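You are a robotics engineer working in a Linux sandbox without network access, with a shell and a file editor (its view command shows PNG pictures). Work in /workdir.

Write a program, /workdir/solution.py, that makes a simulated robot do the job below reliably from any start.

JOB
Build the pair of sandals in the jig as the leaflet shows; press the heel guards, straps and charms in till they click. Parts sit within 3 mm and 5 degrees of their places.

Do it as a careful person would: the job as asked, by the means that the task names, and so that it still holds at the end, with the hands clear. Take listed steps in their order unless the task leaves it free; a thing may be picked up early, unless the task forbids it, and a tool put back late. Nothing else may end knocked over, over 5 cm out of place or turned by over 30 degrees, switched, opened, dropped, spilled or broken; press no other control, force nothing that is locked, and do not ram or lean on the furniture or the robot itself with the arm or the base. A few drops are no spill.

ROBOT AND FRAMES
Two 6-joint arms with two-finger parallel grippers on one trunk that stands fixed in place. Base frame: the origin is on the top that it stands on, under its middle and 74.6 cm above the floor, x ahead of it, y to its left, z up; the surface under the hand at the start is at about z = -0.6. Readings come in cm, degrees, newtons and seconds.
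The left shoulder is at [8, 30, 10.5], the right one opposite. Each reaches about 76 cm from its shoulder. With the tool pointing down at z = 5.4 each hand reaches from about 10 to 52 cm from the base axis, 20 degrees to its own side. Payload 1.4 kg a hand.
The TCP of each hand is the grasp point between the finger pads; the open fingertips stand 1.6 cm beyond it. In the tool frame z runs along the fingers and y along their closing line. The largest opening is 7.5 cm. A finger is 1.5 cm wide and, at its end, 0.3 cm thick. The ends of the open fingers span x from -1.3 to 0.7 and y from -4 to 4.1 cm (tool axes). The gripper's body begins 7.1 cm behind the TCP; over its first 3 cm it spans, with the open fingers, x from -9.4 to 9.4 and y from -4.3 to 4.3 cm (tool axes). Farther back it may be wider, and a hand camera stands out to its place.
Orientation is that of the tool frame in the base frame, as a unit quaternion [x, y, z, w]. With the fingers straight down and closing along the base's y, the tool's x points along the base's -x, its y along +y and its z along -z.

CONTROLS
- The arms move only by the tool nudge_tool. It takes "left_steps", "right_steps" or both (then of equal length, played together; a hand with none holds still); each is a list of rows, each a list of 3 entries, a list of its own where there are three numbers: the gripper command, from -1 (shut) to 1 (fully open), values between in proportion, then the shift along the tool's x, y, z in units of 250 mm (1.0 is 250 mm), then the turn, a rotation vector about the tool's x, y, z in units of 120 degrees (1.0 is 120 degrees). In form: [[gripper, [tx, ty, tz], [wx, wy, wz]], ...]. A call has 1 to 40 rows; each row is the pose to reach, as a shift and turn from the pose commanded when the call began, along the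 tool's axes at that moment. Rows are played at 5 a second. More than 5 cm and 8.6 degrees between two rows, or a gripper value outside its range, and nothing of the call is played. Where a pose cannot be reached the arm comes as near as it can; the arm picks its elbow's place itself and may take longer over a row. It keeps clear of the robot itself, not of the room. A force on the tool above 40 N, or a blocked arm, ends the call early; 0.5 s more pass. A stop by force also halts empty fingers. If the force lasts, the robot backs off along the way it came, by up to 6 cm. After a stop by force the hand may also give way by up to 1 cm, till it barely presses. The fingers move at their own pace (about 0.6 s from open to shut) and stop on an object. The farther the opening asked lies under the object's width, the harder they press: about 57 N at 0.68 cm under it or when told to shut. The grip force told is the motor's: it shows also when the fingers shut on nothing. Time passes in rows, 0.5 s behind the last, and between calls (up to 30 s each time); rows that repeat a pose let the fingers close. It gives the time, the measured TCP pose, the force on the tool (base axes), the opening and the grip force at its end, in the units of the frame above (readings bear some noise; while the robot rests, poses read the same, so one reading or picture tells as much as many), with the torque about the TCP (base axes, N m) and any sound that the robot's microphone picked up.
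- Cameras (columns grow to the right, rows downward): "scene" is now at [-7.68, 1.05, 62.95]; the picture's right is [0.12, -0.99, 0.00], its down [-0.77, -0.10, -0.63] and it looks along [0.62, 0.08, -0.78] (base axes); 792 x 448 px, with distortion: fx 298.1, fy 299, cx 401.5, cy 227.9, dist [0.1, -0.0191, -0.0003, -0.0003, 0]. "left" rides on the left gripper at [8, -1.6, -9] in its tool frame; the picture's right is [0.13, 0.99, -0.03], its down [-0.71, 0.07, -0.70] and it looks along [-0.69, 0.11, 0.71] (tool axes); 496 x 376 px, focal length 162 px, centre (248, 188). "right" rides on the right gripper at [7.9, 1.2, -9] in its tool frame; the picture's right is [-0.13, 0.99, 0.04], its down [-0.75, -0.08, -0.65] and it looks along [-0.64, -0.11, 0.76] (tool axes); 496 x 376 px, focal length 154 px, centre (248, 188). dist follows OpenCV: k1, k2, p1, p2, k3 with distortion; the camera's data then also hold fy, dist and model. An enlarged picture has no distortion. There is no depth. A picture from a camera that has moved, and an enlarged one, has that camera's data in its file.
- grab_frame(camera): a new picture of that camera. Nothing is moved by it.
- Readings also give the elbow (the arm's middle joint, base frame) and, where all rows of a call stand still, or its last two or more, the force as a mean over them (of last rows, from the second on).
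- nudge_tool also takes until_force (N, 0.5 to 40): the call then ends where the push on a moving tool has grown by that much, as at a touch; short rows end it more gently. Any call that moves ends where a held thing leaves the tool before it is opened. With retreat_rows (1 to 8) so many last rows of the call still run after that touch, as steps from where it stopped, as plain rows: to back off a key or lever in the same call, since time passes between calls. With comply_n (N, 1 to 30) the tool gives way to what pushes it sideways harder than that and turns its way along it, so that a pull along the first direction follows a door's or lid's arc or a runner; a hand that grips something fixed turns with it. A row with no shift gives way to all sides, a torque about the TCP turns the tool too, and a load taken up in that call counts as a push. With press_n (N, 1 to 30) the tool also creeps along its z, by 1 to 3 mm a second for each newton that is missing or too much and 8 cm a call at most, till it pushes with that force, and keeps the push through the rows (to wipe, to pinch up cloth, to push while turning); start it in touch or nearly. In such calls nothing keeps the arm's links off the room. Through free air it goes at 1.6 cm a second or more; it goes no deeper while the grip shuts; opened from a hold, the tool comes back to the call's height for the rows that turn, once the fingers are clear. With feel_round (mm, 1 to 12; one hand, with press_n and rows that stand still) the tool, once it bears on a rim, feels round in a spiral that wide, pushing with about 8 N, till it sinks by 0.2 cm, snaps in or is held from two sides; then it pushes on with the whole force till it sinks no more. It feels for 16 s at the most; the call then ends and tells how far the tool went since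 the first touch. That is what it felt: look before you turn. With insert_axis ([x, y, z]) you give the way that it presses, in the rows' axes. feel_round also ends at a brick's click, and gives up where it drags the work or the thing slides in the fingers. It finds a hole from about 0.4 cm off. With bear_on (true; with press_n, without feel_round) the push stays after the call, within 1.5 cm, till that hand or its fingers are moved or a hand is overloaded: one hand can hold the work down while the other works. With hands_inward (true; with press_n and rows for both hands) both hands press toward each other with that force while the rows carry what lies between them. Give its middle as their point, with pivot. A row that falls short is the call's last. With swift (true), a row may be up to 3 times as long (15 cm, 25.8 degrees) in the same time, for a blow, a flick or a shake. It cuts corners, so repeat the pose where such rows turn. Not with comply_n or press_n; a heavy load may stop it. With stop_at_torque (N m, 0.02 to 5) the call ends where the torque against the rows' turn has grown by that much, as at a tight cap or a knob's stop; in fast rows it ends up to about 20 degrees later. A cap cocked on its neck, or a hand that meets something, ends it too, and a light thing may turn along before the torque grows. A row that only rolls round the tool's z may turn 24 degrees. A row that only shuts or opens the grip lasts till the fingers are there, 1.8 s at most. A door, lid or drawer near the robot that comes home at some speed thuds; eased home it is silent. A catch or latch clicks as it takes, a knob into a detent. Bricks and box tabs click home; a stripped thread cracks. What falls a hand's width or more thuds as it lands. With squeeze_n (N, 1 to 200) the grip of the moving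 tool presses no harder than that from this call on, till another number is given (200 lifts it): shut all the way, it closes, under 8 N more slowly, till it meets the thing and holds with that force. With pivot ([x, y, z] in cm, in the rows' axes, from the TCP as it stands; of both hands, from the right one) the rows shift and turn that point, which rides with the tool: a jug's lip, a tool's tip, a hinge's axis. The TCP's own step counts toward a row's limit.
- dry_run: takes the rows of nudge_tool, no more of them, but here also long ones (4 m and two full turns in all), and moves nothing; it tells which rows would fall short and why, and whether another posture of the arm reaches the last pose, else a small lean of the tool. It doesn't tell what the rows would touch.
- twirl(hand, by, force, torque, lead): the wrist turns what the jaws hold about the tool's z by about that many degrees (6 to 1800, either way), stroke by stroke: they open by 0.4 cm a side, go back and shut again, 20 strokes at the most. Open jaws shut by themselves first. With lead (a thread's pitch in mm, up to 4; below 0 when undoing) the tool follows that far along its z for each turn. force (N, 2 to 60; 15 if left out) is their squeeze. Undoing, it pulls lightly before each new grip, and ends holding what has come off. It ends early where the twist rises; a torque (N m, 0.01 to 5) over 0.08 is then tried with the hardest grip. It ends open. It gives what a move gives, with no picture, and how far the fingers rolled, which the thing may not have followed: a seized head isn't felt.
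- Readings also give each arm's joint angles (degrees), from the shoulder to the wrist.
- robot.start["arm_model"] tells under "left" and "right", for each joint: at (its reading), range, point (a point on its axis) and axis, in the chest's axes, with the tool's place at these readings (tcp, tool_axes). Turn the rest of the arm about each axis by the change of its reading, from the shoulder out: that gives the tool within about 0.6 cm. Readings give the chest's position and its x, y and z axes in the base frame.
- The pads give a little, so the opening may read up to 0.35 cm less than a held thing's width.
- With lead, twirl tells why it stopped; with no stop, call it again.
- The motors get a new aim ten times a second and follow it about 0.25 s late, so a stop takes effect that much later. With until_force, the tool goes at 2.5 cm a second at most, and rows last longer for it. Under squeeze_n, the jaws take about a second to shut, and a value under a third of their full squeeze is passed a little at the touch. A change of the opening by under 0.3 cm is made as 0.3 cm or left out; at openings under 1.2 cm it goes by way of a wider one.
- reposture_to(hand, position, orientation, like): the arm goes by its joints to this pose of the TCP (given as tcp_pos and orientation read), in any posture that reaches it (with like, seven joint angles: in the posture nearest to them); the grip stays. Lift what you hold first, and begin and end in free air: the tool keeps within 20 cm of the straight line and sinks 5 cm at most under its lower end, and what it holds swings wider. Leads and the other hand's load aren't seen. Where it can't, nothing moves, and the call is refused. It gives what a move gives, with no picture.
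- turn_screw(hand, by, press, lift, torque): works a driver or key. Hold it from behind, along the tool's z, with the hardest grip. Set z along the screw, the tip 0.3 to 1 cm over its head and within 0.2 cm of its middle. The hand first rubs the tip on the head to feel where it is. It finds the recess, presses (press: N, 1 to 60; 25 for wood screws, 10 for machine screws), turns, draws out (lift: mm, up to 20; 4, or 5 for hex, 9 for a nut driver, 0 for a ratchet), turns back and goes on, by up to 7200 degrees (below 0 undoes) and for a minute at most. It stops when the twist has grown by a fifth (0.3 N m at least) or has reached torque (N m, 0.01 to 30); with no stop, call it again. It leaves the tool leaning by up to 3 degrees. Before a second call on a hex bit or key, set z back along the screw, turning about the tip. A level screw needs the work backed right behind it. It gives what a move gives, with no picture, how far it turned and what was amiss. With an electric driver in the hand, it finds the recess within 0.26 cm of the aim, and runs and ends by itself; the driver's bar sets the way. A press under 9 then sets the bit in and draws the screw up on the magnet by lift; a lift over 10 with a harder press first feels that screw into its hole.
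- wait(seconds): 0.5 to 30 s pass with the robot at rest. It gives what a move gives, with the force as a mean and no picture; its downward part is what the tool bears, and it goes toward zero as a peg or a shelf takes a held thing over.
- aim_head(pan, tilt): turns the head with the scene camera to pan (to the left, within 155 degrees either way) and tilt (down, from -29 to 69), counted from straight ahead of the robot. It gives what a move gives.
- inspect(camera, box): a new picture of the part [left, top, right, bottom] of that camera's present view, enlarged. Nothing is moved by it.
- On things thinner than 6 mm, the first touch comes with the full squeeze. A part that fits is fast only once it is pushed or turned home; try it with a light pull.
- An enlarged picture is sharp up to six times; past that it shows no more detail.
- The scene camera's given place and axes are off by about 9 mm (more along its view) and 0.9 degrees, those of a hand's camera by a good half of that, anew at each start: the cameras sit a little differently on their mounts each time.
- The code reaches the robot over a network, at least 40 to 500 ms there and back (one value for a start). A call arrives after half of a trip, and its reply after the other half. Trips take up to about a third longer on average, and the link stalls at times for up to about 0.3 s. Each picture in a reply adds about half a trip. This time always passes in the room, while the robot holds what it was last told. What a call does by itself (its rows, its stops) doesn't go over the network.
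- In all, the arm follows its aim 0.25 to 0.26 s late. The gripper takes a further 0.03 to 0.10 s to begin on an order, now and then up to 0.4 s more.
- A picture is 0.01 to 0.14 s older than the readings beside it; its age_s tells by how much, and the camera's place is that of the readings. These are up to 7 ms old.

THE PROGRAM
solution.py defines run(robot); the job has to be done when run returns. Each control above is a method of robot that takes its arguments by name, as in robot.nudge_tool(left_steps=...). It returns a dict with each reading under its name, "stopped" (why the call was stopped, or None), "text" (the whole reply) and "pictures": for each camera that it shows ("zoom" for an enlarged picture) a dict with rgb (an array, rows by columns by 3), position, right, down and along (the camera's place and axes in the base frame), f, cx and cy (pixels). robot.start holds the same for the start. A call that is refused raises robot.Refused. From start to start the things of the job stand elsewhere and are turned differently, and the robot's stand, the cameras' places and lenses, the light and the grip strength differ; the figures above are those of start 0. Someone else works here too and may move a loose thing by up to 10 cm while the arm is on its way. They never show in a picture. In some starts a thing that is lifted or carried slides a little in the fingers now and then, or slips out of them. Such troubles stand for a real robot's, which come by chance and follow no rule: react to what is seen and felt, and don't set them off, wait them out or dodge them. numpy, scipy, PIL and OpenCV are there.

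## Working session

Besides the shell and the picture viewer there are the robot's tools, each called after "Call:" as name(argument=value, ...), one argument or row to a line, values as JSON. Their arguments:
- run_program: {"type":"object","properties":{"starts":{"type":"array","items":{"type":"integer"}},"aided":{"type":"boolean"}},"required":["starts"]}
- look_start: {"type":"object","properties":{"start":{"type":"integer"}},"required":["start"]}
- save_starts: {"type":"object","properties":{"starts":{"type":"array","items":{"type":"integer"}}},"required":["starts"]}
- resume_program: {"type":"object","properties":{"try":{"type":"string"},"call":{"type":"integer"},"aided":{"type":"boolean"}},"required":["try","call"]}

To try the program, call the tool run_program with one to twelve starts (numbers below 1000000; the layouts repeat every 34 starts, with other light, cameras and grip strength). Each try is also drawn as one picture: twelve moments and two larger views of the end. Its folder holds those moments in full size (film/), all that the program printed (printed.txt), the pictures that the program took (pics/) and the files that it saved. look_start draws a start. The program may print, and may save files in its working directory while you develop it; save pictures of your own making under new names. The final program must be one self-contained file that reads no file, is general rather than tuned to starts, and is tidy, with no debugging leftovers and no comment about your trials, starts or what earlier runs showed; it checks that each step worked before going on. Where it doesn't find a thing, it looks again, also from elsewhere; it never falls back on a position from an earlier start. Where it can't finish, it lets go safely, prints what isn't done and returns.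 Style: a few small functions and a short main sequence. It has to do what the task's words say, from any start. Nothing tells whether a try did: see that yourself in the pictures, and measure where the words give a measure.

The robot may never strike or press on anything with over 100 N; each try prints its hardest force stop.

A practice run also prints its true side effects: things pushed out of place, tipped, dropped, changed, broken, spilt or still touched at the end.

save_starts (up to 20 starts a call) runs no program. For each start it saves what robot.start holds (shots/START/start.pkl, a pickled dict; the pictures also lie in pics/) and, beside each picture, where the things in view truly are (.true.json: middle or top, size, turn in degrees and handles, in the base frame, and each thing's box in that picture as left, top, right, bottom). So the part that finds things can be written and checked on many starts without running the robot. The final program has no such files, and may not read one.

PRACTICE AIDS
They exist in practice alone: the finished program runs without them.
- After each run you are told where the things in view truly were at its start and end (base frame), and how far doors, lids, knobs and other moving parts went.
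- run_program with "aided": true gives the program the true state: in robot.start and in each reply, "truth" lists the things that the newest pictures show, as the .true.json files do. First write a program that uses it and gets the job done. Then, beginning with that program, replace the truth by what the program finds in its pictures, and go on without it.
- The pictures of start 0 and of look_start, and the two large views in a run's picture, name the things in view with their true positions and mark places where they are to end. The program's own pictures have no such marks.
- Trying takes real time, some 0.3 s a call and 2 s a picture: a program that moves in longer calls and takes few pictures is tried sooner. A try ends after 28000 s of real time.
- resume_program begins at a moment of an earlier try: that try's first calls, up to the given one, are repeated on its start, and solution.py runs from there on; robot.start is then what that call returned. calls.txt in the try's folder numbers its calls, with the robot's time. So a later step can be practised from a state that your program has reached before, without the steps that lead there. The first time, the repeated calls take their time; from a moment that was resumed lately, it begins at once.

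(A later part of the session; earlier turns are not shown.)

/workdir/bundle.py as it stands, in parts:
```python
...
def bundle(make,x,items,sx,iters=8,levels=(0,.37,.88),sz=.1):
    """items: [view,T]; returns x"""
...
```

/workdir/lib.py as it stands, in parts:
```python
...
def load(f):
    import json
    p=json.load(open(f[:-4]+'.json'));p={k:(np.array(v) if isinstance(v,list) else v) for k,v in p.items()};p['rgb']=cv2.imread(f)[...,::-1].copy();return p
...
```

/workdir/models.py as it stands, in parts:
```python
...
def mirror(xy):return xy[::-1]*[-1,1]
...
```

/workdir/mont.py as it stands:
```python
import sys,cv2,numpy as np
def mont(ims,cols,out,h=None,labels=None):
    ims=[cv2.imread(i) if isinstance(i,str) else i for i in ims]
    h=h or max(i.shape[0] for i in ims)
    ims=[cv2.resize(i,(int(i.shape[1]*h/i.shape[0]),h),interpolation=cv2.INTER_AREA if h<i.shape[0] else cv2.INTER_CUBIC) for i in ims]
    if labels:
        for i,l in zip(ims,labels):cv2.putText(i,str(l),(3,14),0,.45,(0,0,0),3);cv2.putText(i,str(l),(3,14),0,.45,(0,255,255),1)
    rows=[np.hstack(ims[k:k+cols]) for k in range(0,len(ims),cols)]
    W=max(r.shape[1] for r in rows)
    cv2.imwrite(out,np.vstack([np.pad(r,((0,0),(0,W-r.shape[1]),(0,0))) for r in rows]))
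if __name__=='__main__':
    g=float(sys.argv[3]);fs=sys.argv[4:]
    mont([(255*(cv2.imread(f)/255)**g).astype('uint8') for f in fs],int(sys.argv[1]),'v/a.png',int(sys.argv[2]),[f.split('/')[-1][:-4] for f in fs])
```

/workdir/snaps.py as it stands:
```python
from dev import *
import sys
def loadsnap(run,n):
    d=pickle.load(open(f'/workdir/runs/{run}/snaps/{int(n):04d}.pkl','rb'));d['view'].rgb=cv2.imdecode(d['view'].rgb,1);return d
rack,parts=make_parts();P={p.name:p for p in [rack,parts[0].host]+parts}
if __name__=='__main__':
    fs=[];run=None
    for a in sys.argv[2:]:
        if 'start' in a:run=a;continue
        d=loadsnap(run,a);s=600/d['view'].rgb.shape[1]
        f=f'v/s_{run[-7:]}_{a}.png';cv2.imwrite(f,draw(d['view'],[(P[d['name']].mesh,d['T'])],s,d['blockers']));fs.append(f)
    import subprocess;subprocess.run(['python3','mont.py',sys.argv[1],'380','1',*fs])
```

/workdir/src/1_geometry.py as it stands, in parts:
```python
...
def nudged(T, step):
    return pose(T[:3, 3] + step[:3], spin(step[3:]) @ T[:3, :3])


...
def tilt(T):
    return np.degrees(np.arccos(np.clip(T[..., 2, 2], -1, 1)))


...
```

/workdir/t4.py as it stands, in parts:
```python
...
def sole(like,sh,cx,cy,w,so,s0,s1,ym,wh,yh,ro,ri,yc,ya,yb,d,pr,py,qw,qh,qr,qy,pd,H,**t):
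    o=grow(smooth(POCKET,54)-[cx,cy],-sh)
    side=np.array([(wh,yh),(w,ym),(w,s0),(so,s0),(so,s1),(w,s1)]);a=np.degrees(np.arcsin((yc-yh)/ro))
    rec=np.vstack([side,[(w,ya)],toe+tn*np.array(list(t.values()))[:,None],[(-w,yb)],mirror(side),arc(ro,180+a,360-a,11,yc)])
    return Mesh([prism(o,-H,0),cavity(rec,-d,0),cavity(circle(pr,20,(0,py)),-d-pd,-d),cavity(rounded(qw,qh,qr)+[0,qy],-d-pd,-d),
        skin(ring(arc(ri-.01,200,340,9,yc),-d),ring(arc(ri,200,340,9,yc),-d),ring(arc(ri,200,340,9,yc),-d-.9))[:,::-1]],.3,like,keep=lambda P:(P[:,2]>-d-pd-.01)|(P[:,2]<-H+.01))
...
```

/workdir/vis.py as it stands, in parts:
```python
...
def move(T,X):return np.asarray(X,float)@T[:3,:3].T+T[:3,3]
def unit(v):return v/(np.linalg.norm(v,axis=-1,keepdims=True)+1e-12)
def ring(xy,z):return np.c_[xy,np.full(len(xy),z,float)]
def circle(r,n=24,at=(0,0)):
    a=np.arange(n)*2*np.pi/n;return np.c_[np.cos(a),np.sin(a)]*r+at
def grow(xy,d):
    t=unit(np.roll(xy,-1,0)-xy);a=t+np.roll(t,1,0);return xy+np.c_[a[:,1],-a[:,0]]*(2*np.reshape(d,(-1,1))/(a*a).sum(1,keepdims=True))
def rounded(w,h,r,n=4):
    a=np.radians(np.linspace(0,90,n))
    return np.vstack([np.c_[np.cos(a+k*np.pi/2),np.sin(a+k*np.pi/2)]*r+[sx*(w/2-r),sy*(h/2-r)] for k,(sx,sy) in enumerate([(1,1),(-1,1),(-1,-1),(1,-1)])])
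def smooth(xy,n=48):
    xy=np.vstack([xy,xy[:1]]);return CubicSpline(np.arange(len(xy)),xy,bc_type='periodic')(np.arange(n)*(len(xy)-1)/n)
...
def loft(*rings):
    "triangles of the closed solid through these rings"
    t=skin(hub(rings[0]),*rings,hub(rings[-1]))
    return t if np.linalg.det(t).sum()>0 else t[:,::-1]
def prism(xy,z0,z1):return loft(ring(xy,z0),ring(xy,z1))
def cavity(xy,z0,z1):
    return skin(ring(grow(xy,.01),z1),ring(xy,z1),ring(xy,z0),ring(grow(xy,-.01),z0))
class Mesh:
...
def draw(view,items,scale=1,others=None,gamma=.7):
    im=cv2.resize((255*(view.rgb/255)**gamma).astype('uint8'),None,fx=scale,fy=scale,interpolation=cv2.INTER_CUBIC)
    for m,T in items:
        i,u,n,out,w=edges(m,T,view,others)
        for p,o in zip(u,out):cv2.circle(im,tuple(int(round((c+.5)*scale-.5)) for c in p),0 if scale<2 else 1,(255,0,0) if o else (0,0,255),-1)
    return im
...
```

```bash
cd /workdir && cat > t28.py <<'E'
from snaps import *
I=pickle.load(open('/tmp/big.pkl','rb'))
m=P['right sole'].mesh
ims=[]
for k in (0,3,9,12):
    v,T=I['sole'][k];print(v.rgb.shape)
    ims.append(draw(v,[(m,T)],1.3))
mont(ims,2,'v/a.png',650)
E
python3 t28.py
```

```text
(376, 496, 3)
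(376, 496, 3)
(376, 496, 3)
(376, 496, 3)
```

View /workdir/v/a.png

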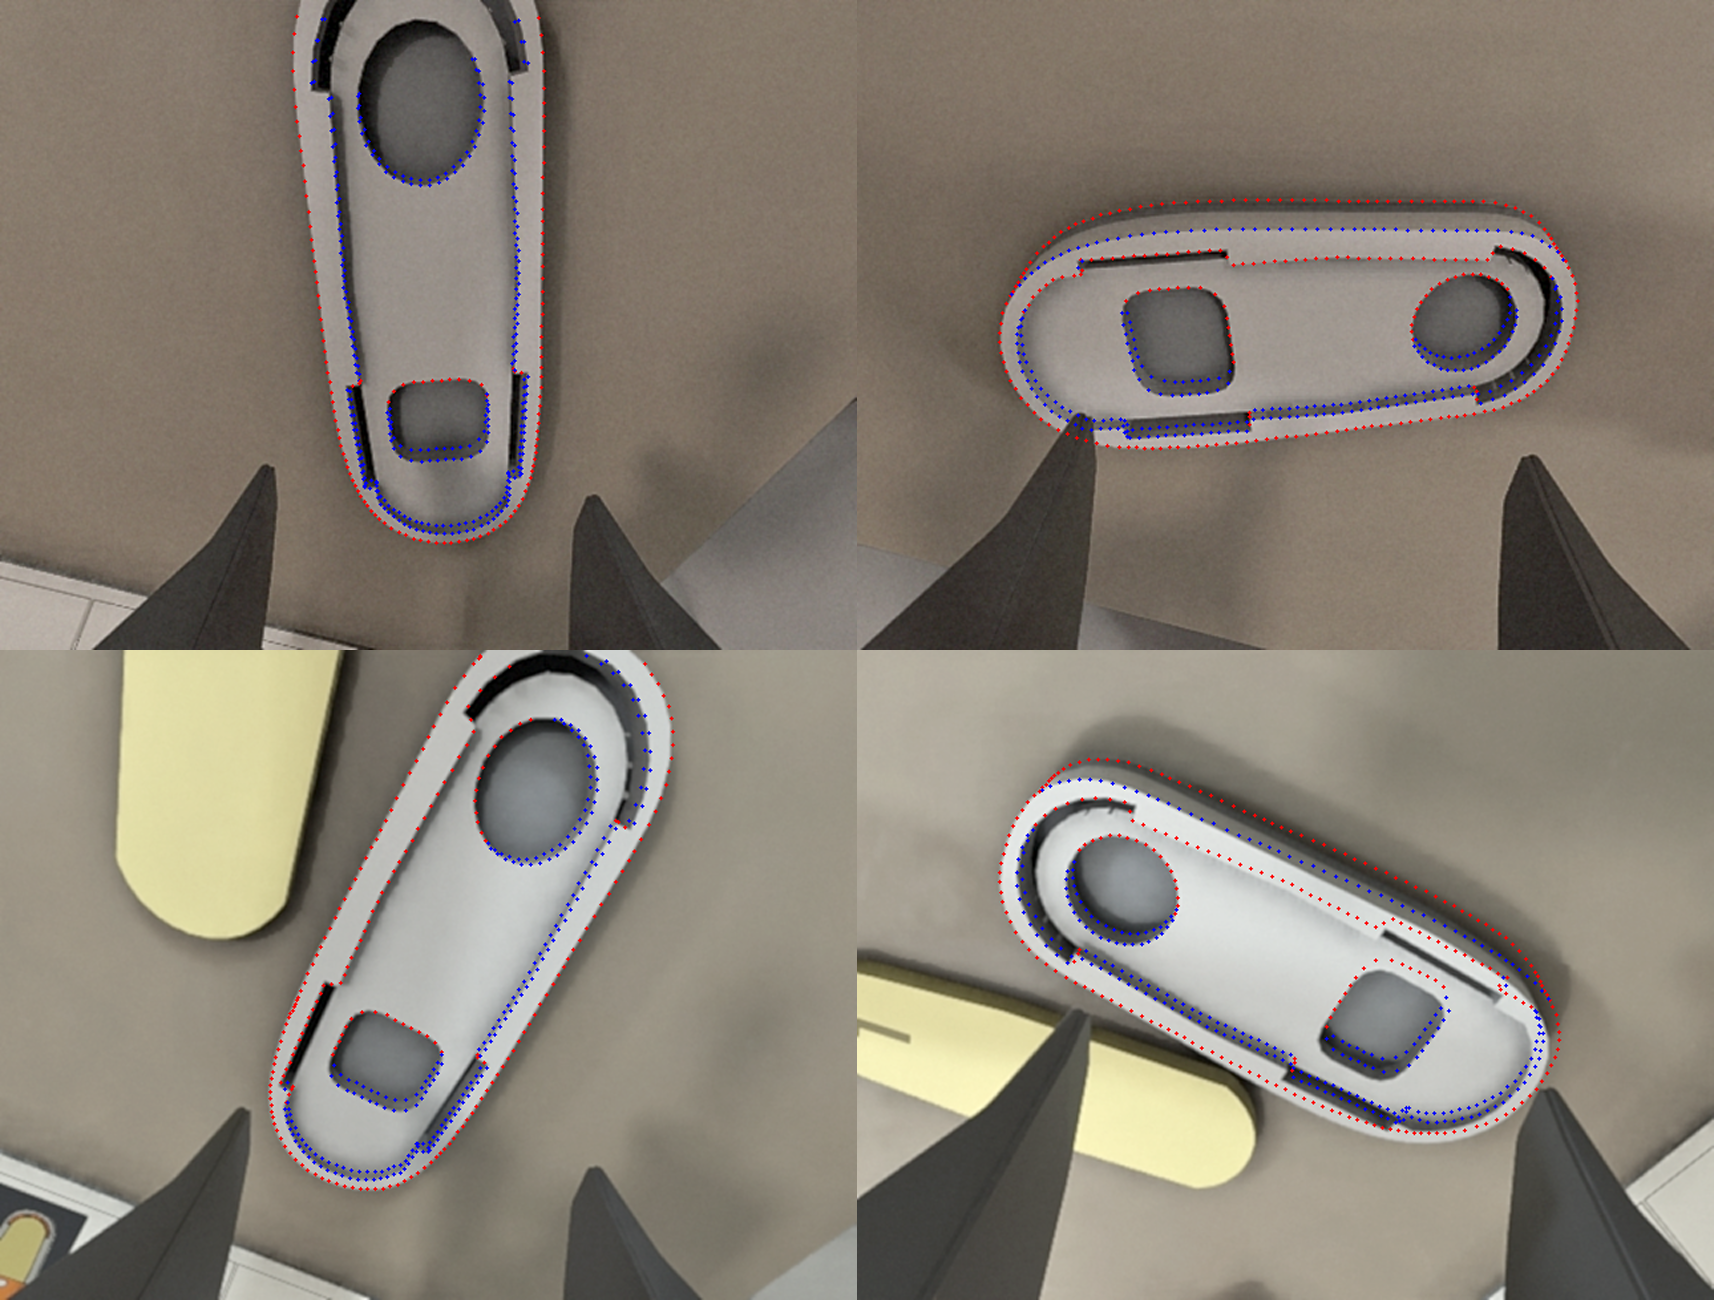

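```bash
cd /workdir && cat > t28.py <<'E'
from snaps import *
from bundle import bundle
I=pickle.load(open('/tmp/big.pkl','rb'))
C=np.array([(-.2, -8.65), (1.45, -8.4), (2.75, -7.12), (3.12, -5.05), (3.35, -2.03), (3.58, .98), (3.6, 4.01), (3.01, 6.46),
    (1.53, 8.13), (-.4, 8.58), (-2.18, 7.96), (-3.24, 6.32), (-3.55, 3.97), (-3.48, 1.01), (-3.26, -1.99),
    (-3.06, -5), (-2.75, -6.99), (-1.76, -8.24)])
N=grow(C,1)-C;N=unit(N)
TN=unit(TOE-(0,5.3))
names='H taper d xw ykink s0 s1 xs hy ri ro ya ro_y rr sqy sqw sql sqr cd yr yl'.split()
x0=np.r_[2.09,0,.5,2.544,-1.53,1.33,5.45,2.97,-5.62,2.16,2.57,-5.935,-5.42,1.57,3.18,3.54,3.13,.865,1.28,6.11,6.65,np.full(18,-.09),np.zeros(6)]
def make(x,like):
    H,taper,d,xw,yk,s0,s1,xs,hy,ri,ro,ya,ry,rr,sqy,sqw,sql,sqr,cd,yr,yl=x[:21]
    out=smooth(C+N*x[21:39,None],54);toe=np.vstack([(xw,yr),TOE+TN*x[39:45,None],(-xw,yl)])
    ai,ao=np.degrees(np.arcsin((hy-ya)/ri)),np.degrees(np.arcsin((hy-ya)/ro))
    inner=arc(ri,180+ai,360-ai,11,(0,hy))
    fl=np.array([inner[-1],(xw,yk),(xw,s0),(xs,s0),(xs,s1),(xw,s1)])
    rec=np.vstack([fl,toe,mirror(fl),arc(ro,180+ao,360-ao,11,(0,hy))])
    floor=np.vstack([(xw,yk),toe,(-xw,yk),inner])
    m=Mesh([loft(ring(grow(out,taper),-H),ring(out,0)),cavity(rec,-1.5,0),prism(grow(floor,-.002),-1.5,-d),cavity(circle(rr,20,(0,ry)),-cd,-d),cavity(rounded(sqw,sql,sqr)+(0,sqy),-cd,-d)],.2,lambda p:abs(p[:,2]+1.5)>.01,like=like)
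    return m
if __name__=='__main__':
    m=make(x0,None);items=[]
    M=np.diag([-1,1,1,1.])
    for v,T in I['sole']:
        best=None
        for flip in (0,1):
            w=copy.copy(v);U=T.copy();w.blurs={}
            if flip:w.rgb=np.ascontiguousarray(v.rgb[:,::-1]);w.centre=np.array([v.size[0]-1-v.centre[0],v.centre[1]]);w.T=M@v.T@M;U=M@T@M
            r=max((fit(m,U,[w],(.5,.5,.2,.7,.7,5),start=nudged(U,RANDOM.normal(0,(.15,.15,.05,.1,.1,1)))) for _ in range(6)),key=lambda r:r[1])
            print('%.2f'%r[1],end='/' if not flip else '  ')
            if best is None or r[1]>best[2]:best=[w,r[0],r[1]]
        items.append(best[:2])
    x=x0
    for _ in range(3):x=bundle(make,x,items,np.full(len(x0),.1),levels=(0,),sz=.05)
    np.set_printoptions(precision=3)
    print(dict(zip(names,x.round(3))));print(x[21:39],x[39:]);print((C+N*x[21:39,None]).round(2).tolist())
    print([round(float(tilt(T)),1) for _,T in items])
    pickle.dump((x,items),open('/tmp/sole.pkl','wb'))
E
time python3 t28.py
```

```text
0.73/0.52  0.75/0.57  0.70/0.45  0.76/0.53  0.67/0.52  0.60/0.55  0.61/0.49  0.68/0.52  0.74/0.48  0.73/0.52  0.70/0.57  0.66/0.55  0.67/0.43  0.73/0.57  0.72/0.50  0.72/0.46  0.69/0.52  0.66/0.52  0.72/0.51  0.70/0.50  0.62/0.41  0.67/0.48  0.71/0.52  0.61/0.44  0.82/0.59  0.70/0.46  0.88/0.67  0.81/0.60  0.83/0.57  0.70/0.57  0.78/0.55  0.76/0.58  0.78/0.59  0.72/0.57  0.75/0.56  score 0.750 z [ 0.17 -0.08  0.12  0.18 -0.06  0.02  0.    0.14  0.07 -0.01  0.    0.06 -0.1  -0.    0.09  0.02 -0.11  0.02  0.05 -0.07  0.03 -0.24 -0.5   0.07 -0.15 -0.18 -0.07 -0.19
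 -0.21  0.02  0.07  0.05  0.14  0.05 -0.25]
score 0.737 z [ 0.18 -0.07  0.06 -0.01 -0.03  0.04 -0.09  0.19 -0.09 -0.03 -0.01  0.02 -0.02 -0.    0.1  -0.03  0.03 -0.14  0.16 -0.02  0.03 -0.04 -0.31  0.11 -0.27 -0.04 -0.07 -0.05
 -0.18  0.05  0.15  0.03  0.19  0.01 -0.23]
score 0.736 z [ 0.18 -0.11  0.06  0.03 -0.04 -0.01 -0.02  0.16 -0.01 -0.03 -0.03  0.01  0.07 -0.06  0.1   0.03  0.05 -0.06  0.15 -0.04 -0.01 -0.4  -0.12  0.06 -0.17 -0.34 -0.07 -0.05
 -0.19  0.04 -0.08 -0.02  0.2   0.01 -0.26]
{'H': np.float64(2.276), 'taper': np.float64(-0.279), 'd': np.float64(0.479), 'xw': np.float64(2.491), 'ykink': np.float64(-0.953), 's0': np.float64(1.337), 's1': np.float64(5.36), 'xs': np.float64(2.884), 'hy': np.float64(-5.561), 'ri': np.float64(2.111), 'ro': np.float64(2.471), 'ya': np.float64(-5.833), 'ro_y': np.float64(-5.317), 'rr': np.float64(1.53), 'sqy': np.float64(3.15), 'sqw': np.float64(3.43), 'sql': np.float64(3.063), 'sqr': np.float64(0.845), 'cd': np.float64(1.236), 'yr': np.float64(5.991), 'yl': np.float64(6.52)}
[-0.239 -0.24  -0.187 -0.157 -0.158 -0.157 -0.16  -0.177 -0.189 -0.203 -0.194 -0.159 -0.155 -0.156 -0.155 -0.149 -0.182 -0.239] [-0.108 -0.115 -0.124 -0.126 -0.127 -0.118]
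[[-0.19, -8.41], [1.34, -8.19], [2.58, -7.03], [2.96, -5.03], [3.19, -2.02], [3.42, 0.99], [3.44, 3.99], [2.85, 6.38], [1.43, 7.97], [-0.39, 8.38], [-2.06, 7.81], [-3.09, 6.27], [-3.4, 3.96], [-3.32, 1.02], [-3.11, -1.98], [-2.91, -4.98], [-2.58, -6.92], [-1.63, -8.04]]
[0.9, 0.6, 0.7, 1.4, 1.0, 0.2, 0.7, 0.4, 0.9, 1.4, 0.5, 2.5, 0.4, 0.3, 0.7, 0.7, 0.5, 1.2, 0.2, 0.7, 0.3, 3.2, 0.9, 0.2, 1.1, 2.1, 0.3, 0.3, 0.4, 1.3, 3.5, 0.8, 0.6, 2.3, 0.7]
real	0m50.159s
user	1m25.152s
sys	0m1.125s
```

```bash
cd /workdir && cat > t29.py <<'E'
from t28 import *
x,items=pickle.load(open('/tmp/sole.pkl','rb'));m=make(x,None)
o=[]
for k,(v,T) in enumerate(items):
    e=move(inv(T),v.T[:3,3]);o.append((e[2]/norm(e),k))
o.sort();print(o[:6])
ims=[]
for _,k in o[:2]:
    v,T=items[k];ims+=[bgr(v.rgb,.6),draw(v,[(m,T)],1.4)]
mont(ims,2,'v/a.png',480)
E
python3 t29.py
```

```text
[(np.float64(0.32245042704476906), 23), (np.float64(0.38270184176510236), 31), (np.float64(0.3872135789139648), 5), (np.float64(0.3904161167861775), 20), (np.float64(0.395152619912381), 1), (np.float64(0.4005373041316432), 7)]
```

View /workdir/v/a.png

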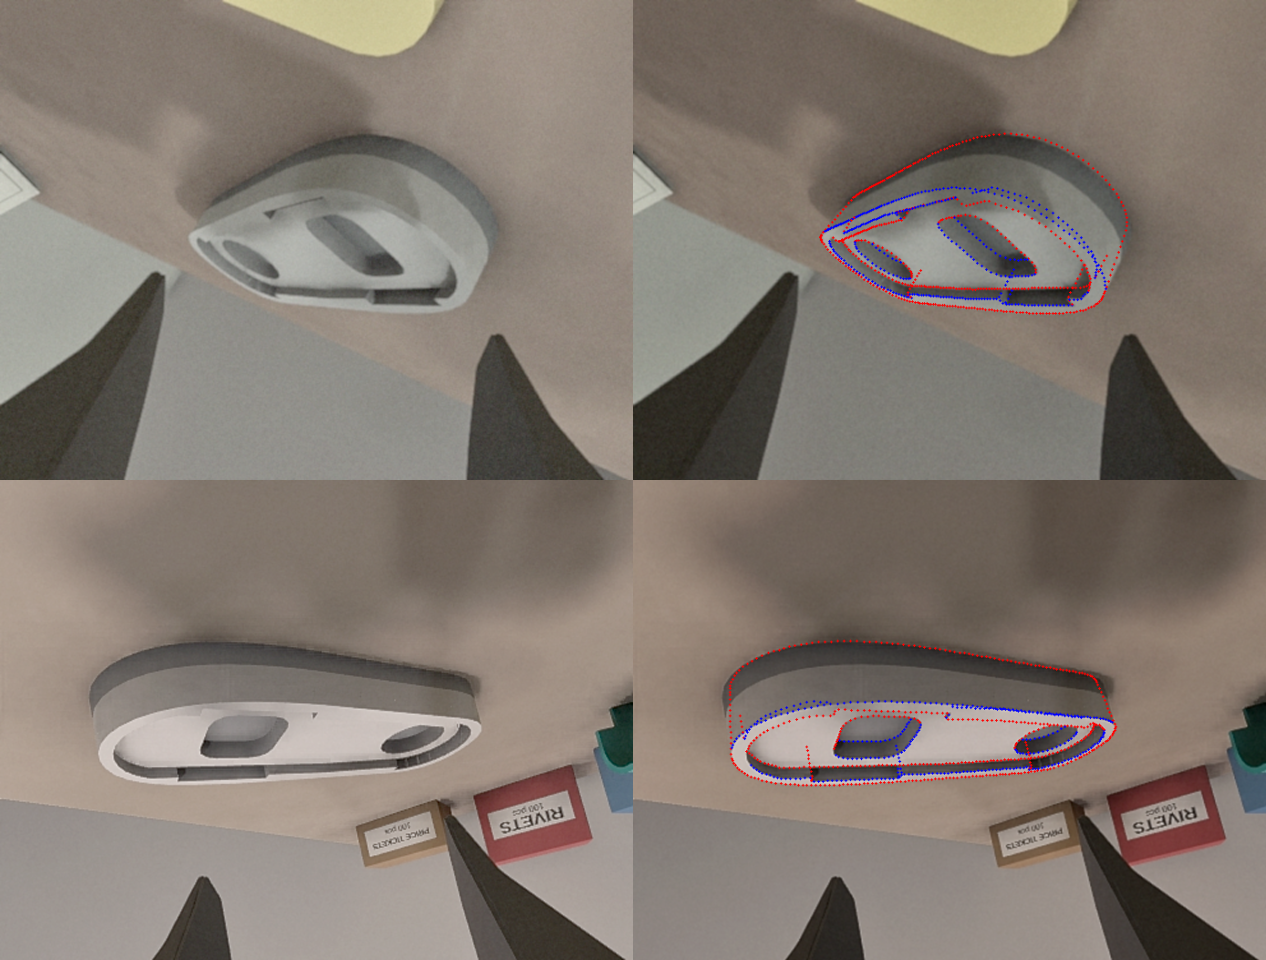

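```bash
cd /workdir && python3 - <<'E'
s=open('t28.py').read()
i=s.index("    floor=np.vstack");j=s.index("    return m")
s=s[:i]+"""    slots=[np.array([(xw,s0),(xs,s0),(xs,s1),(xw,s1)])];slots+=[mirror(slots[0]),np.vstack([arc(ro,180+ao,360-ao,11,(0,hy)),inner[::-1]])]
    def shown(p):
        inside=np.array([cv2.pointPolygonTest(BED.astype('f'),(float(a),float(b)),True) for a,b,_ in p])>-.2
        outer=np.array([cv2.pointPolygonTest(out.astype('f'),(float(a),float(b)),True) for a,b,_ in p])<.05
        return (inside|outer|(p[:,2]>-.3))&(abs(p[:,2]+cd+.001)>1e-4)
    m=Mesh([prism(out,-cd,0),prism(grow(out,taper),-H,-cd-.001),cavity(rec,-d,0),*[cavity(grow(o,-.002),-cd-.001,-d) for o in slots],cavity(circle(rr,20,(0,ry)),-cd,-d),cavity(rounded(sqw,sql,sqr)+(0,sqy),-cd,-d)],.2,shown,like=like)
"""+s[j:]
s=s.replace("for _ in range(3):x=bundle(make,x,items,np.full(len(x0),.1),levels=(0,),sz=.05)","sx=np.full(len(x0),.1);sx[:2]=.003\n    for _ in range(2):x=bundle(make,x,items,sx,levels=(0,),sz=.02)")
s=s.replace("print(dict(zip(names,x.round(3))))","print(dict(zip(names,x.round(3).tolist())),np.ptp(make(x,None).hull,axis=0))")
open('t28.py','w').write(s)
E
export OPENBLAS_NUM_THREADS=1; time python3 t28.py; sed -i 's/o\[:2\]/[o[1],o[20]]/' t29.py; python3 t29.py
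```

```text
0.74/0.53  0.75/0.58  0.76/0.48  0.82/0.53  0.69/0.51  0.61/0.57  0.68/0.49  0.72/0.57  0.79/0.51  0.76/0.52  0.74/0.56  0.69/0.56  0.72/0.47  0.77/0.59  0.74/0.51  0.78/0.49  0.75/0.55  0.72/0.53  0.78/0.57  0.74/0.49  0.69/0.38  0.73/0.49  0.78/0.53  0.68/0.45  0.87/0.59  0.75/0.49  0.89/0.67  0.80/0.61  0.88/0.57  0.73/0.57  0.83/0.55  0.80/0.56  0.82/0.58  0.78/0.57  0.82/0.57  score 0.795 z [ 0.17 -0.06  0.15  0.13 -0.17  0.01  0.02  0.13  0.02  0.03  0.   -0.    0.04  0.01  0.09  0.06  0.06  0.    0.02  0.    0.04 -0.3   0.09  0.08 -0.22 -0.19 -0.06 -0.24
 -0.24 -0.15  0.16  0.08  0.11  0.03 -0.24]
score 0.796 z [ 0.19 -0.06  0.17  0.15 -0.16  0.01  0.04  0.13  0.04  0.01  0.01  0.02  0.06  0.02  0.11  0.07  0.05  0.01  0.04  0.01  0.05 -0.27  0.09  0.09 -0.18 -0.18 -0.04 -0.24
 -0.22 -0.15  0.17  0.09  0.13  0.03 -0.22]
{'H': 2.09, 'taper': -0.02, 'd': 0.493, 'xw': 2.514, 'ykink': -1.241, 's0': 1.337, 's1': 5.403, 'xs': 2.907, 'hy': -5.616, 'ri': 2.132, 'ro': 2.497, 'ya': -5.906, 'ro_y': -5.374, 'rr': 1.545, 'sqy': 3.17, 'sqw': 3.464, 'sql': 3.102, 'sqr': 0.857, 'cd': 1.281, 'yr': 6.077, 'yl': 6.588} [ 6.939 16.941  2.09 ]
[-0.163 -0.159 -0.146 -0.133 -0.137 -0.128 -0.13  -0.134 -0.136 -0.134 -0.143 -0.126 -0.128 -0.125 -0.132 -0.119 -0.14  -0.162] [-0.055 -0.048 -0.047 -0.052 -0.056 -0.058]
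[[-0.19, -8.49], [1.38, -8.26], [2.62, -7.05], [2.99, -5.03], [3.21, -2.02], [3.45, 0.99], [3.47, 4.0], [2.89, 6.4], [1.46, 8.01], [-0.39, 8.45], [-2.09, 7.85], [-3.12, 6.28], [-3.42, 3.96], [-3.36, 1.02], [-3.13, -1.98], [-2.94, -4.99], [-2.62, -6.93], [-1.67, -8.1]]
[1.0, 0.6, 0.2, 0.8, 2.4, 0.4, 0.4, 0.4, 0.6, 1.1, 0.7, 1.4, 0.6, 0.4, 1.0, 0.5, 0.4, 1.0, 0.5, 0.6, 0.4, 2.3, 0.4, 0.4, 1.7, 1.5, 0.5, 1.7, 0.3, 2.6, 1.3, 0.9, 1.3, 2.5, 0.6]
[(np.float64(0.32711282739848313), 23), (np.float64(0.3847618778944879), 31), (np.float64(0.3927478826203101), 5), (np.float64(0.39345129099852105), 20), (np.float64(0.39859038461944213), 1), (np.float64(0.4087194417120421), 7)]
real	0m54.386s
user	0m53.309s
sys	0m0.709s
```

View /workdir/v/a.png

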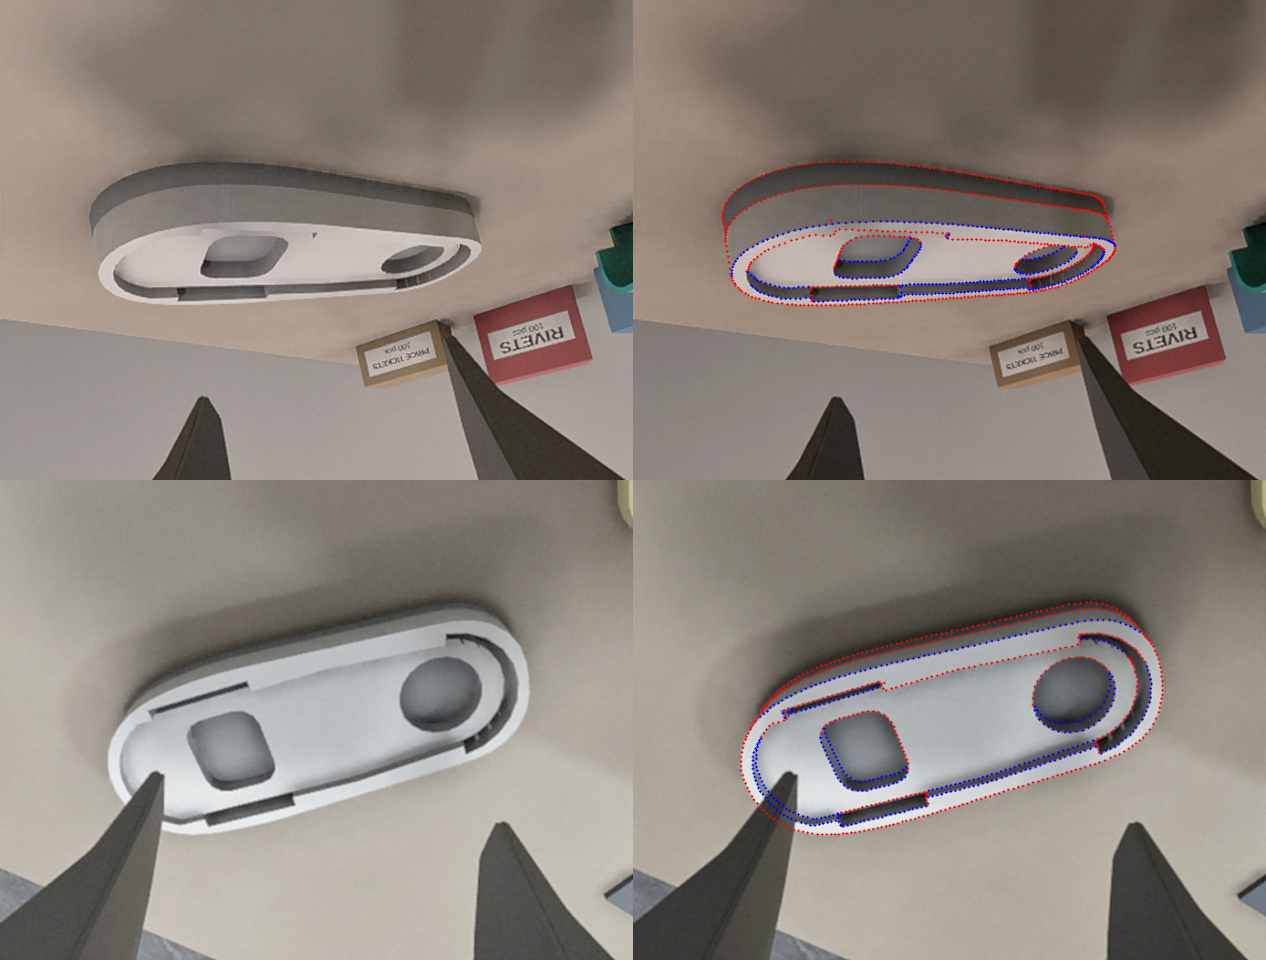

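```bash
cd /workdir && export OPENBLAS_NUM_THREADS=1; cat > t30.py <<'E'
from snaps import *
from bundle import bundle
I=pickle.load(open('/tmp/big.pkl','rb'))
np.set_printoptions(precision=3)
def strap(x,like):
    W,h1,ax,az,H,t,L,tx,tt,tl,ty,hr,hy=x
    ways = np.vstack([(1, 0), arc(1, 0, 90, 7)])
    half = np.vstack([(W, h1), ways[1:] * (ax, az) + (W-ax, H-az)])
    outer = np.vstack([half, mirror(half)])
    inner = outer - t * np.vstack([ways, mirror(ways)])
    band = loft(*[np.array([(o[0], -L, o[1]), (o[0], L, o[1]), (i[0], L, i[1]), (i[0], -L, i[1])]) for o, i in zip(outer, inner)])
    tabs = [prism(rounded(tt, tl, .01, 2) + (x, ty), 0, h1+.001) for x in (-tx, tx)]
    holes = [cavity(circle(hr, 12, (0, y)), H - t, H) for y in (-hy, 0, hy)]
    return Mesh([band, *tabs, *holes], .12, lambda p: abs(p[:, 2] - h1-.001) > 1e-4,like=like)
def rack(x,like):
    L,W,H,r,p,d=x
    return Mesh([prism(rounded(L, W, .03, 2), 0, H), *[cavity(circle(r, 12, (p*(k-2.5),0)), H - d, H) for k in range(6)]], .2,like=like)
TN=unit(TOE-(0,5.3))
def bed(x,like):
    w,yk,yr,yl,r,hy,H=x[:7]
    return Mesh([prism(np.vstack([(w, yk), (w, yr), TOE +x[7:,None] * TN, (-w, yl), (-w, yk),arc(r, 186, 354, 13, (0,hy))]),0,H)],.2,like=like)
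ims=[]
for kind,f,x in (('strap',strap,[2.92,1,2.04,1.9,4.6,.37,2.8,2.765,.3,3.98,.4,.27,1.9]),('rack',rack,[21.6,2.8,1.4,.27,3.6,.5]),('footbed',bed,[2.47,-1.53,6.11,6.6,2.09,-5.62,.88]+[-.068]*6)):
    for _ in range(2):x=bundle(f,x,I[kind],np.full(len(x),.1),levels=(0,),sz=.02)
    print(kind,x)
    for k in (1,12):
        v,T=I[kind][k];ims.append(draw(v,[(f(x,None),T)],1.2))
mont(ims,3,'v/a.png',400)
E
time python3 t30.py
```

```text
score 0.739 z [ 0.005 -0.169 -0.009  0.021 -0.147  0.041  0.104  0.042  0.023 -0.039 -0.052  0.023 -0.066 -0.052 -0.016  0.001  0.016 -0.042  0.027  0.06   0.065  0.018  0.041 -0.128
 -0.031 -0.049 -0.101  0.008  0.029 -0.029  0.086  0.078 -0.047  0.217  0.035 -0.025  0.102  0.004]
score 0.738 z [ 0.006 -0.168 -0.007  0.022 -0.147  0.043  0.104  0.045  0.023 -0.04  -0.047  0.023 -0.068 -0.052 -0.018  0.     0.015 -0.043  0.027  0.061  0.065  0.018  0.042 -0.129
 -0.033 -0.048 -0.101  0.005  0.029 -0.026  0.086  0.075 -0.048  0.216  0.035 -0.024  0.104  0.002]
strap [2.929 1.227 2.003 1.96  4.555 0.361 2.792 2.739 0.343 3.973 0.398 0.266 1.893]
score 0.850 z [-0.035  0.051  0.085  0.009 -0.025 -0.091 -0.087  0.046  0.001 -0.064  0.006  0.052 -0.087 -0.018 -0.05   0.062  0.045 -1.189  0.003  0.056  0.017 -0.018 -0.008 -0.043
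  0.003  0.148  0.181  0.062  0.161  0.133 -0.249 -0.24  -0.261  0.023 -0.022]
score 0.859 z [-0.041  0.035  0.068  0.01  -0.038 -0.096 -0.087  0.03   0.006 -0.059  0.018  0.071 -0.086 -0.03  -0.049  0.048  0.055 -1.218 -0.005  0.066  0.002 -0.025 -0.002 -0.023
  0.014  0.161  0.167  0.07   0.16   0.116 -0.225 -0.244 -0.257 -0.002 -0.019]
rack [21.764  2.785  1.274  0.25   3.572 -0.017]
score 0.864 z [-0.068 -0.068 -0.063 -0.198  0.087 -2.246  0.018  0.037  0.064 -0.061  0.105  0.19   0.059  0.054  0.087 -0.053  0.031 -0.839 -0.013 -0.2   -0.95  -0.02  -0.95   0.065
 -0.17   0.116 -0.035  0.057  0.1   -0.076 -1.009 -1.297 -0.901 -0.831  0.09   0.027 -0.096 -0.006  0.093]
score 0.862 z [-0.07  -0.079 -0.065 -0.206  0.085 -2.28   0.017  0.032  0.063 -0.068  0.116  0.189  0.057  0.054  0.08  -0.064  0.032 -2.375 -0.018 -0.204 -0.987 -0.026 -0.966  0.062
 -0.175  0.119 -0.038  0.057  0.094 -0.083 -1.017 -1.317 -0.921 -0.841  0.092  0.018 -1.456 -0.014  0.089]
footbed [ 2.406 -1.517  6.111  6.609  2.039 -5.57   0.854 -0.11  -0.091 -0.086 -0.068 -0.093 -0.115]
real	0m29.224s
user	0m28.814s
sys	0m0.316s
```

View /workdir/v/a.png

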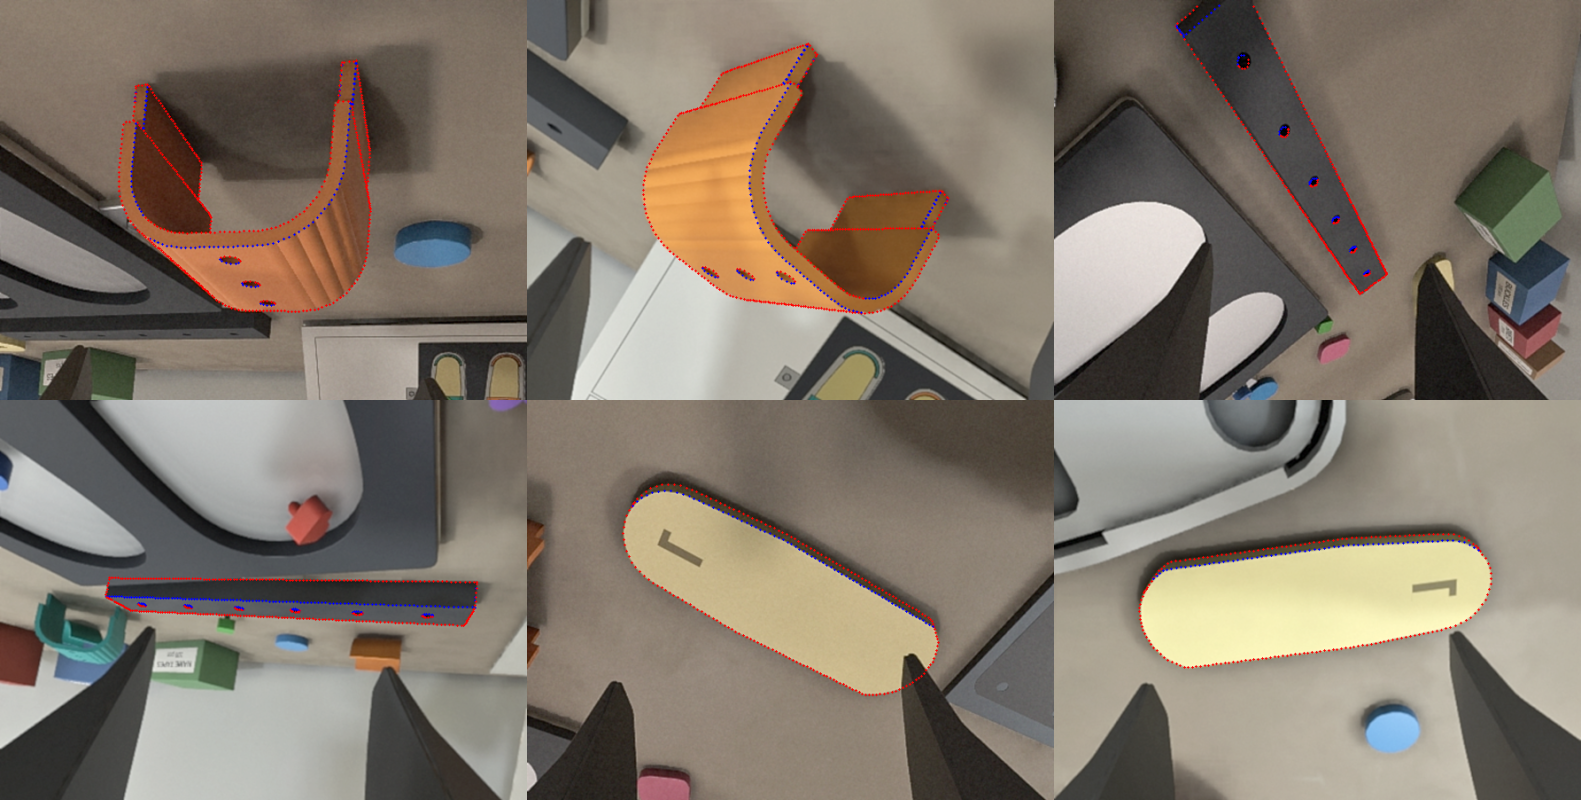

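```bash
cd /workdir && export OPENBLAS_NUM_THREADS=1; cat > t31.py <<'E'
from snaps import *
from bundle import bundle
I=pickle.load(open('/tmp/big.pkl','rb'))
np.set_printoptions(precision=3)
TN=unit(TOE-(0,5.3))
def bed(x,like):
    w,yk,yr,yl,r,hy,H=x[:7]
    return Mesh([prism(np.vstack([(w, yk), (w, yr), TOE +x[7:,None] * TN, (-w, yl), (-w, yk),arc(r, 186, 354, 13, (0,hy))]),0,H)],.2,like=like)
x=np.array([2.44,-1.53,6.11,6.6,2.07,-5.62,.88]+[-.068]*6);m=bed(x,None);items=[];M=np.diag([-1,1,1,1.]);ims=[]
for k,(v,T) in enumerate(I['footbed']):
    best=None
    for flip in (0,1):
        w=copy.copy(v);U=T.copy();w.blurs={}
        if flip:w.rgb=np.ascontiguousarray(v.rgb[:,::-1]);w.centre=np.array([v.size[0]-1-v.centre[0],v.centre[1]]);w.T=M@v.T@M;U=M@T@M
        r=max((fit(m,U,[w],(.5,.5,.2,.7,.7,5),start=nudged(U,RANDOM.normal(0,(.15,.15,.05,.1,.1,1)))) for _ in range(6)),key=lambda r:r[1])
        print('%.2f(%.2f,%.1f)'%(r[1],r[0][2,3],tilt(r[0])),end='/' if not flip else '  ')
        if best is None or r[1]>best[2]:best=[w,r[0],r[1]]
    if abs(best[1][2,3])<.25:items.append(best[:2])
    if k in(5,17,20,30,31,36):ims.append(draw(best[0],[(m,best[1])],1.2))
for _ in range(2):x=bundle(bed,x,items,np.full(len(x),.1),levels=(0,),sz=.02)
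print(x,np.ptp(bed(x,None).hull,axis=0))
mont(ims,3,'v/a.png',330)
E
time python3 t31.py
```

```text
0.95(-0.09,0.1)/0.83(-0.10,0.3)  0.83(-0.18,0.9)/0.75(-0.12,0.8)  0.87(-0.15,0.9)/0.75(-0.08,0.6)  0.80(-0.20,0.5)/0.70(-0.14,0.3)  0.89(-0.09,0.3)/0.70(-0.05,0.1)  0.80(-0.17,1.1)/0.73(-0.08,0.8)  0.78(-0.02,0.7)/0.68(-0.04,0.9)  0.79(-0.03,0.7)/0.59(-0.02,0.7)  0.81(0.00,0.8)/0.68(0.04,0.8)  0.72(-0.13,1.8)/0.63(-0.02,2.1)  0.87(0.15,0.6)/0.77(0.20,0.3)  0.90(0.09,0.4)/0.78(0.11,0.2)  0.94(-0.02,0.8)/0.83(0.07,0.6)  0.89(-0.01,1.1)/0.76(0.21,0.2)  0.87(-0.05,0.7)/0.78(-0.04,0.9)  0.77(-0.09,2.1)/0.66(-0.04,2.5)  0.86(-0.07,0.7)/0.75(0.01,0.7)  0.85(-0.10,0.9)/0.76(-0.03,0.7)  0.84(-0.14,0.5)/0.73(-0.13,0.7)  0.85(-0.29,0.7)/0.73(-0.30,0.7)  0.73(-0.12,1.4)/0.63(-0.03,1.1)  0.83(-0.05,1.1)/0.77(-0.07,1.3)  0.79(-0.04,1.0)/0.72(-0.02,0.9)  0.77(0.03,0.8)/0.71(0.05,1.0)  0.81(-0.15,2.1)/0.69(-0.10,2.1)  0.96(0.04,0.4)/0.92(0.19,1.0)  0.90(-0.10,0.7)/0.75(-0.13,1.0)  0.94(-0.02,0.8)/0.84(-0.00,0.7)  0.87(-0.01,0.4)/0.67(-0.03,0.9)  0.84(-0.11,1.7)/0.72(-0.10,2.0)  0.88(0.05,1.3)/0.78(0.09,1.1)  0.91(0.10,0.7)/0.83(0.19,0.8)  0.79(0.09,1.4)/0.66(0.06,1.5)  0.78(0.08,1.4)/0.66(0.07,1.4)  0.94(0.05,0.6)/0.82(0.09,0.2)  0.84(-0.09,0.3)/0.79(-0.11,0.2)  0.82(-0.01,1.0)/0.71(0.07,0.6)  0.90(-0.12,0.3)/0.79(-0.02,0.3)  0.86(-0.04,0.4)/0.77(-0.01,0.1)  score 0.852 z [ 0.024 -0.077 -0.048 -0.19   0.085 -2.271  0.024  0.046  0.072 -0.056  0.123  0.19   0.065  0.077  0.08  -0.081  0.052 -1.462 -0.016 -0.945 -0.033 -0.986  0.058 -0.156
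  0.131 -0.04   0.074  0.095 -0.075 -0.138 -1.423 -0.933 -0.858  0.107  0.012 -1.106 -0.01   0.093]
score 0.860 z [-0.043 -0.082 -0.063 -0.207  0.088 -2.276  0.015  0.033  0.064 -0.065  0.12   0.189  0.057  0.059  0.077 -0.072  0.036 -2.433 -0.018 -0.966 -0.036 -0.973  0.054 -0.169
  0.121 -0.041  0.061  0.093 -0.078 -0.162 -1.33  -0.921 -0.852  0.095  0.013 -1.231 -0.02   0.088]
[ 2.405 -1.532  6.115  6.615  2.038 -5.564  0.855 -0.109 -0.091 -0.086 -0.068 -0.091 -0.109] [ 4.81  15.565  0.855]
real	0m14.513s
user	0m14.160s
sys	0m0.293s
```

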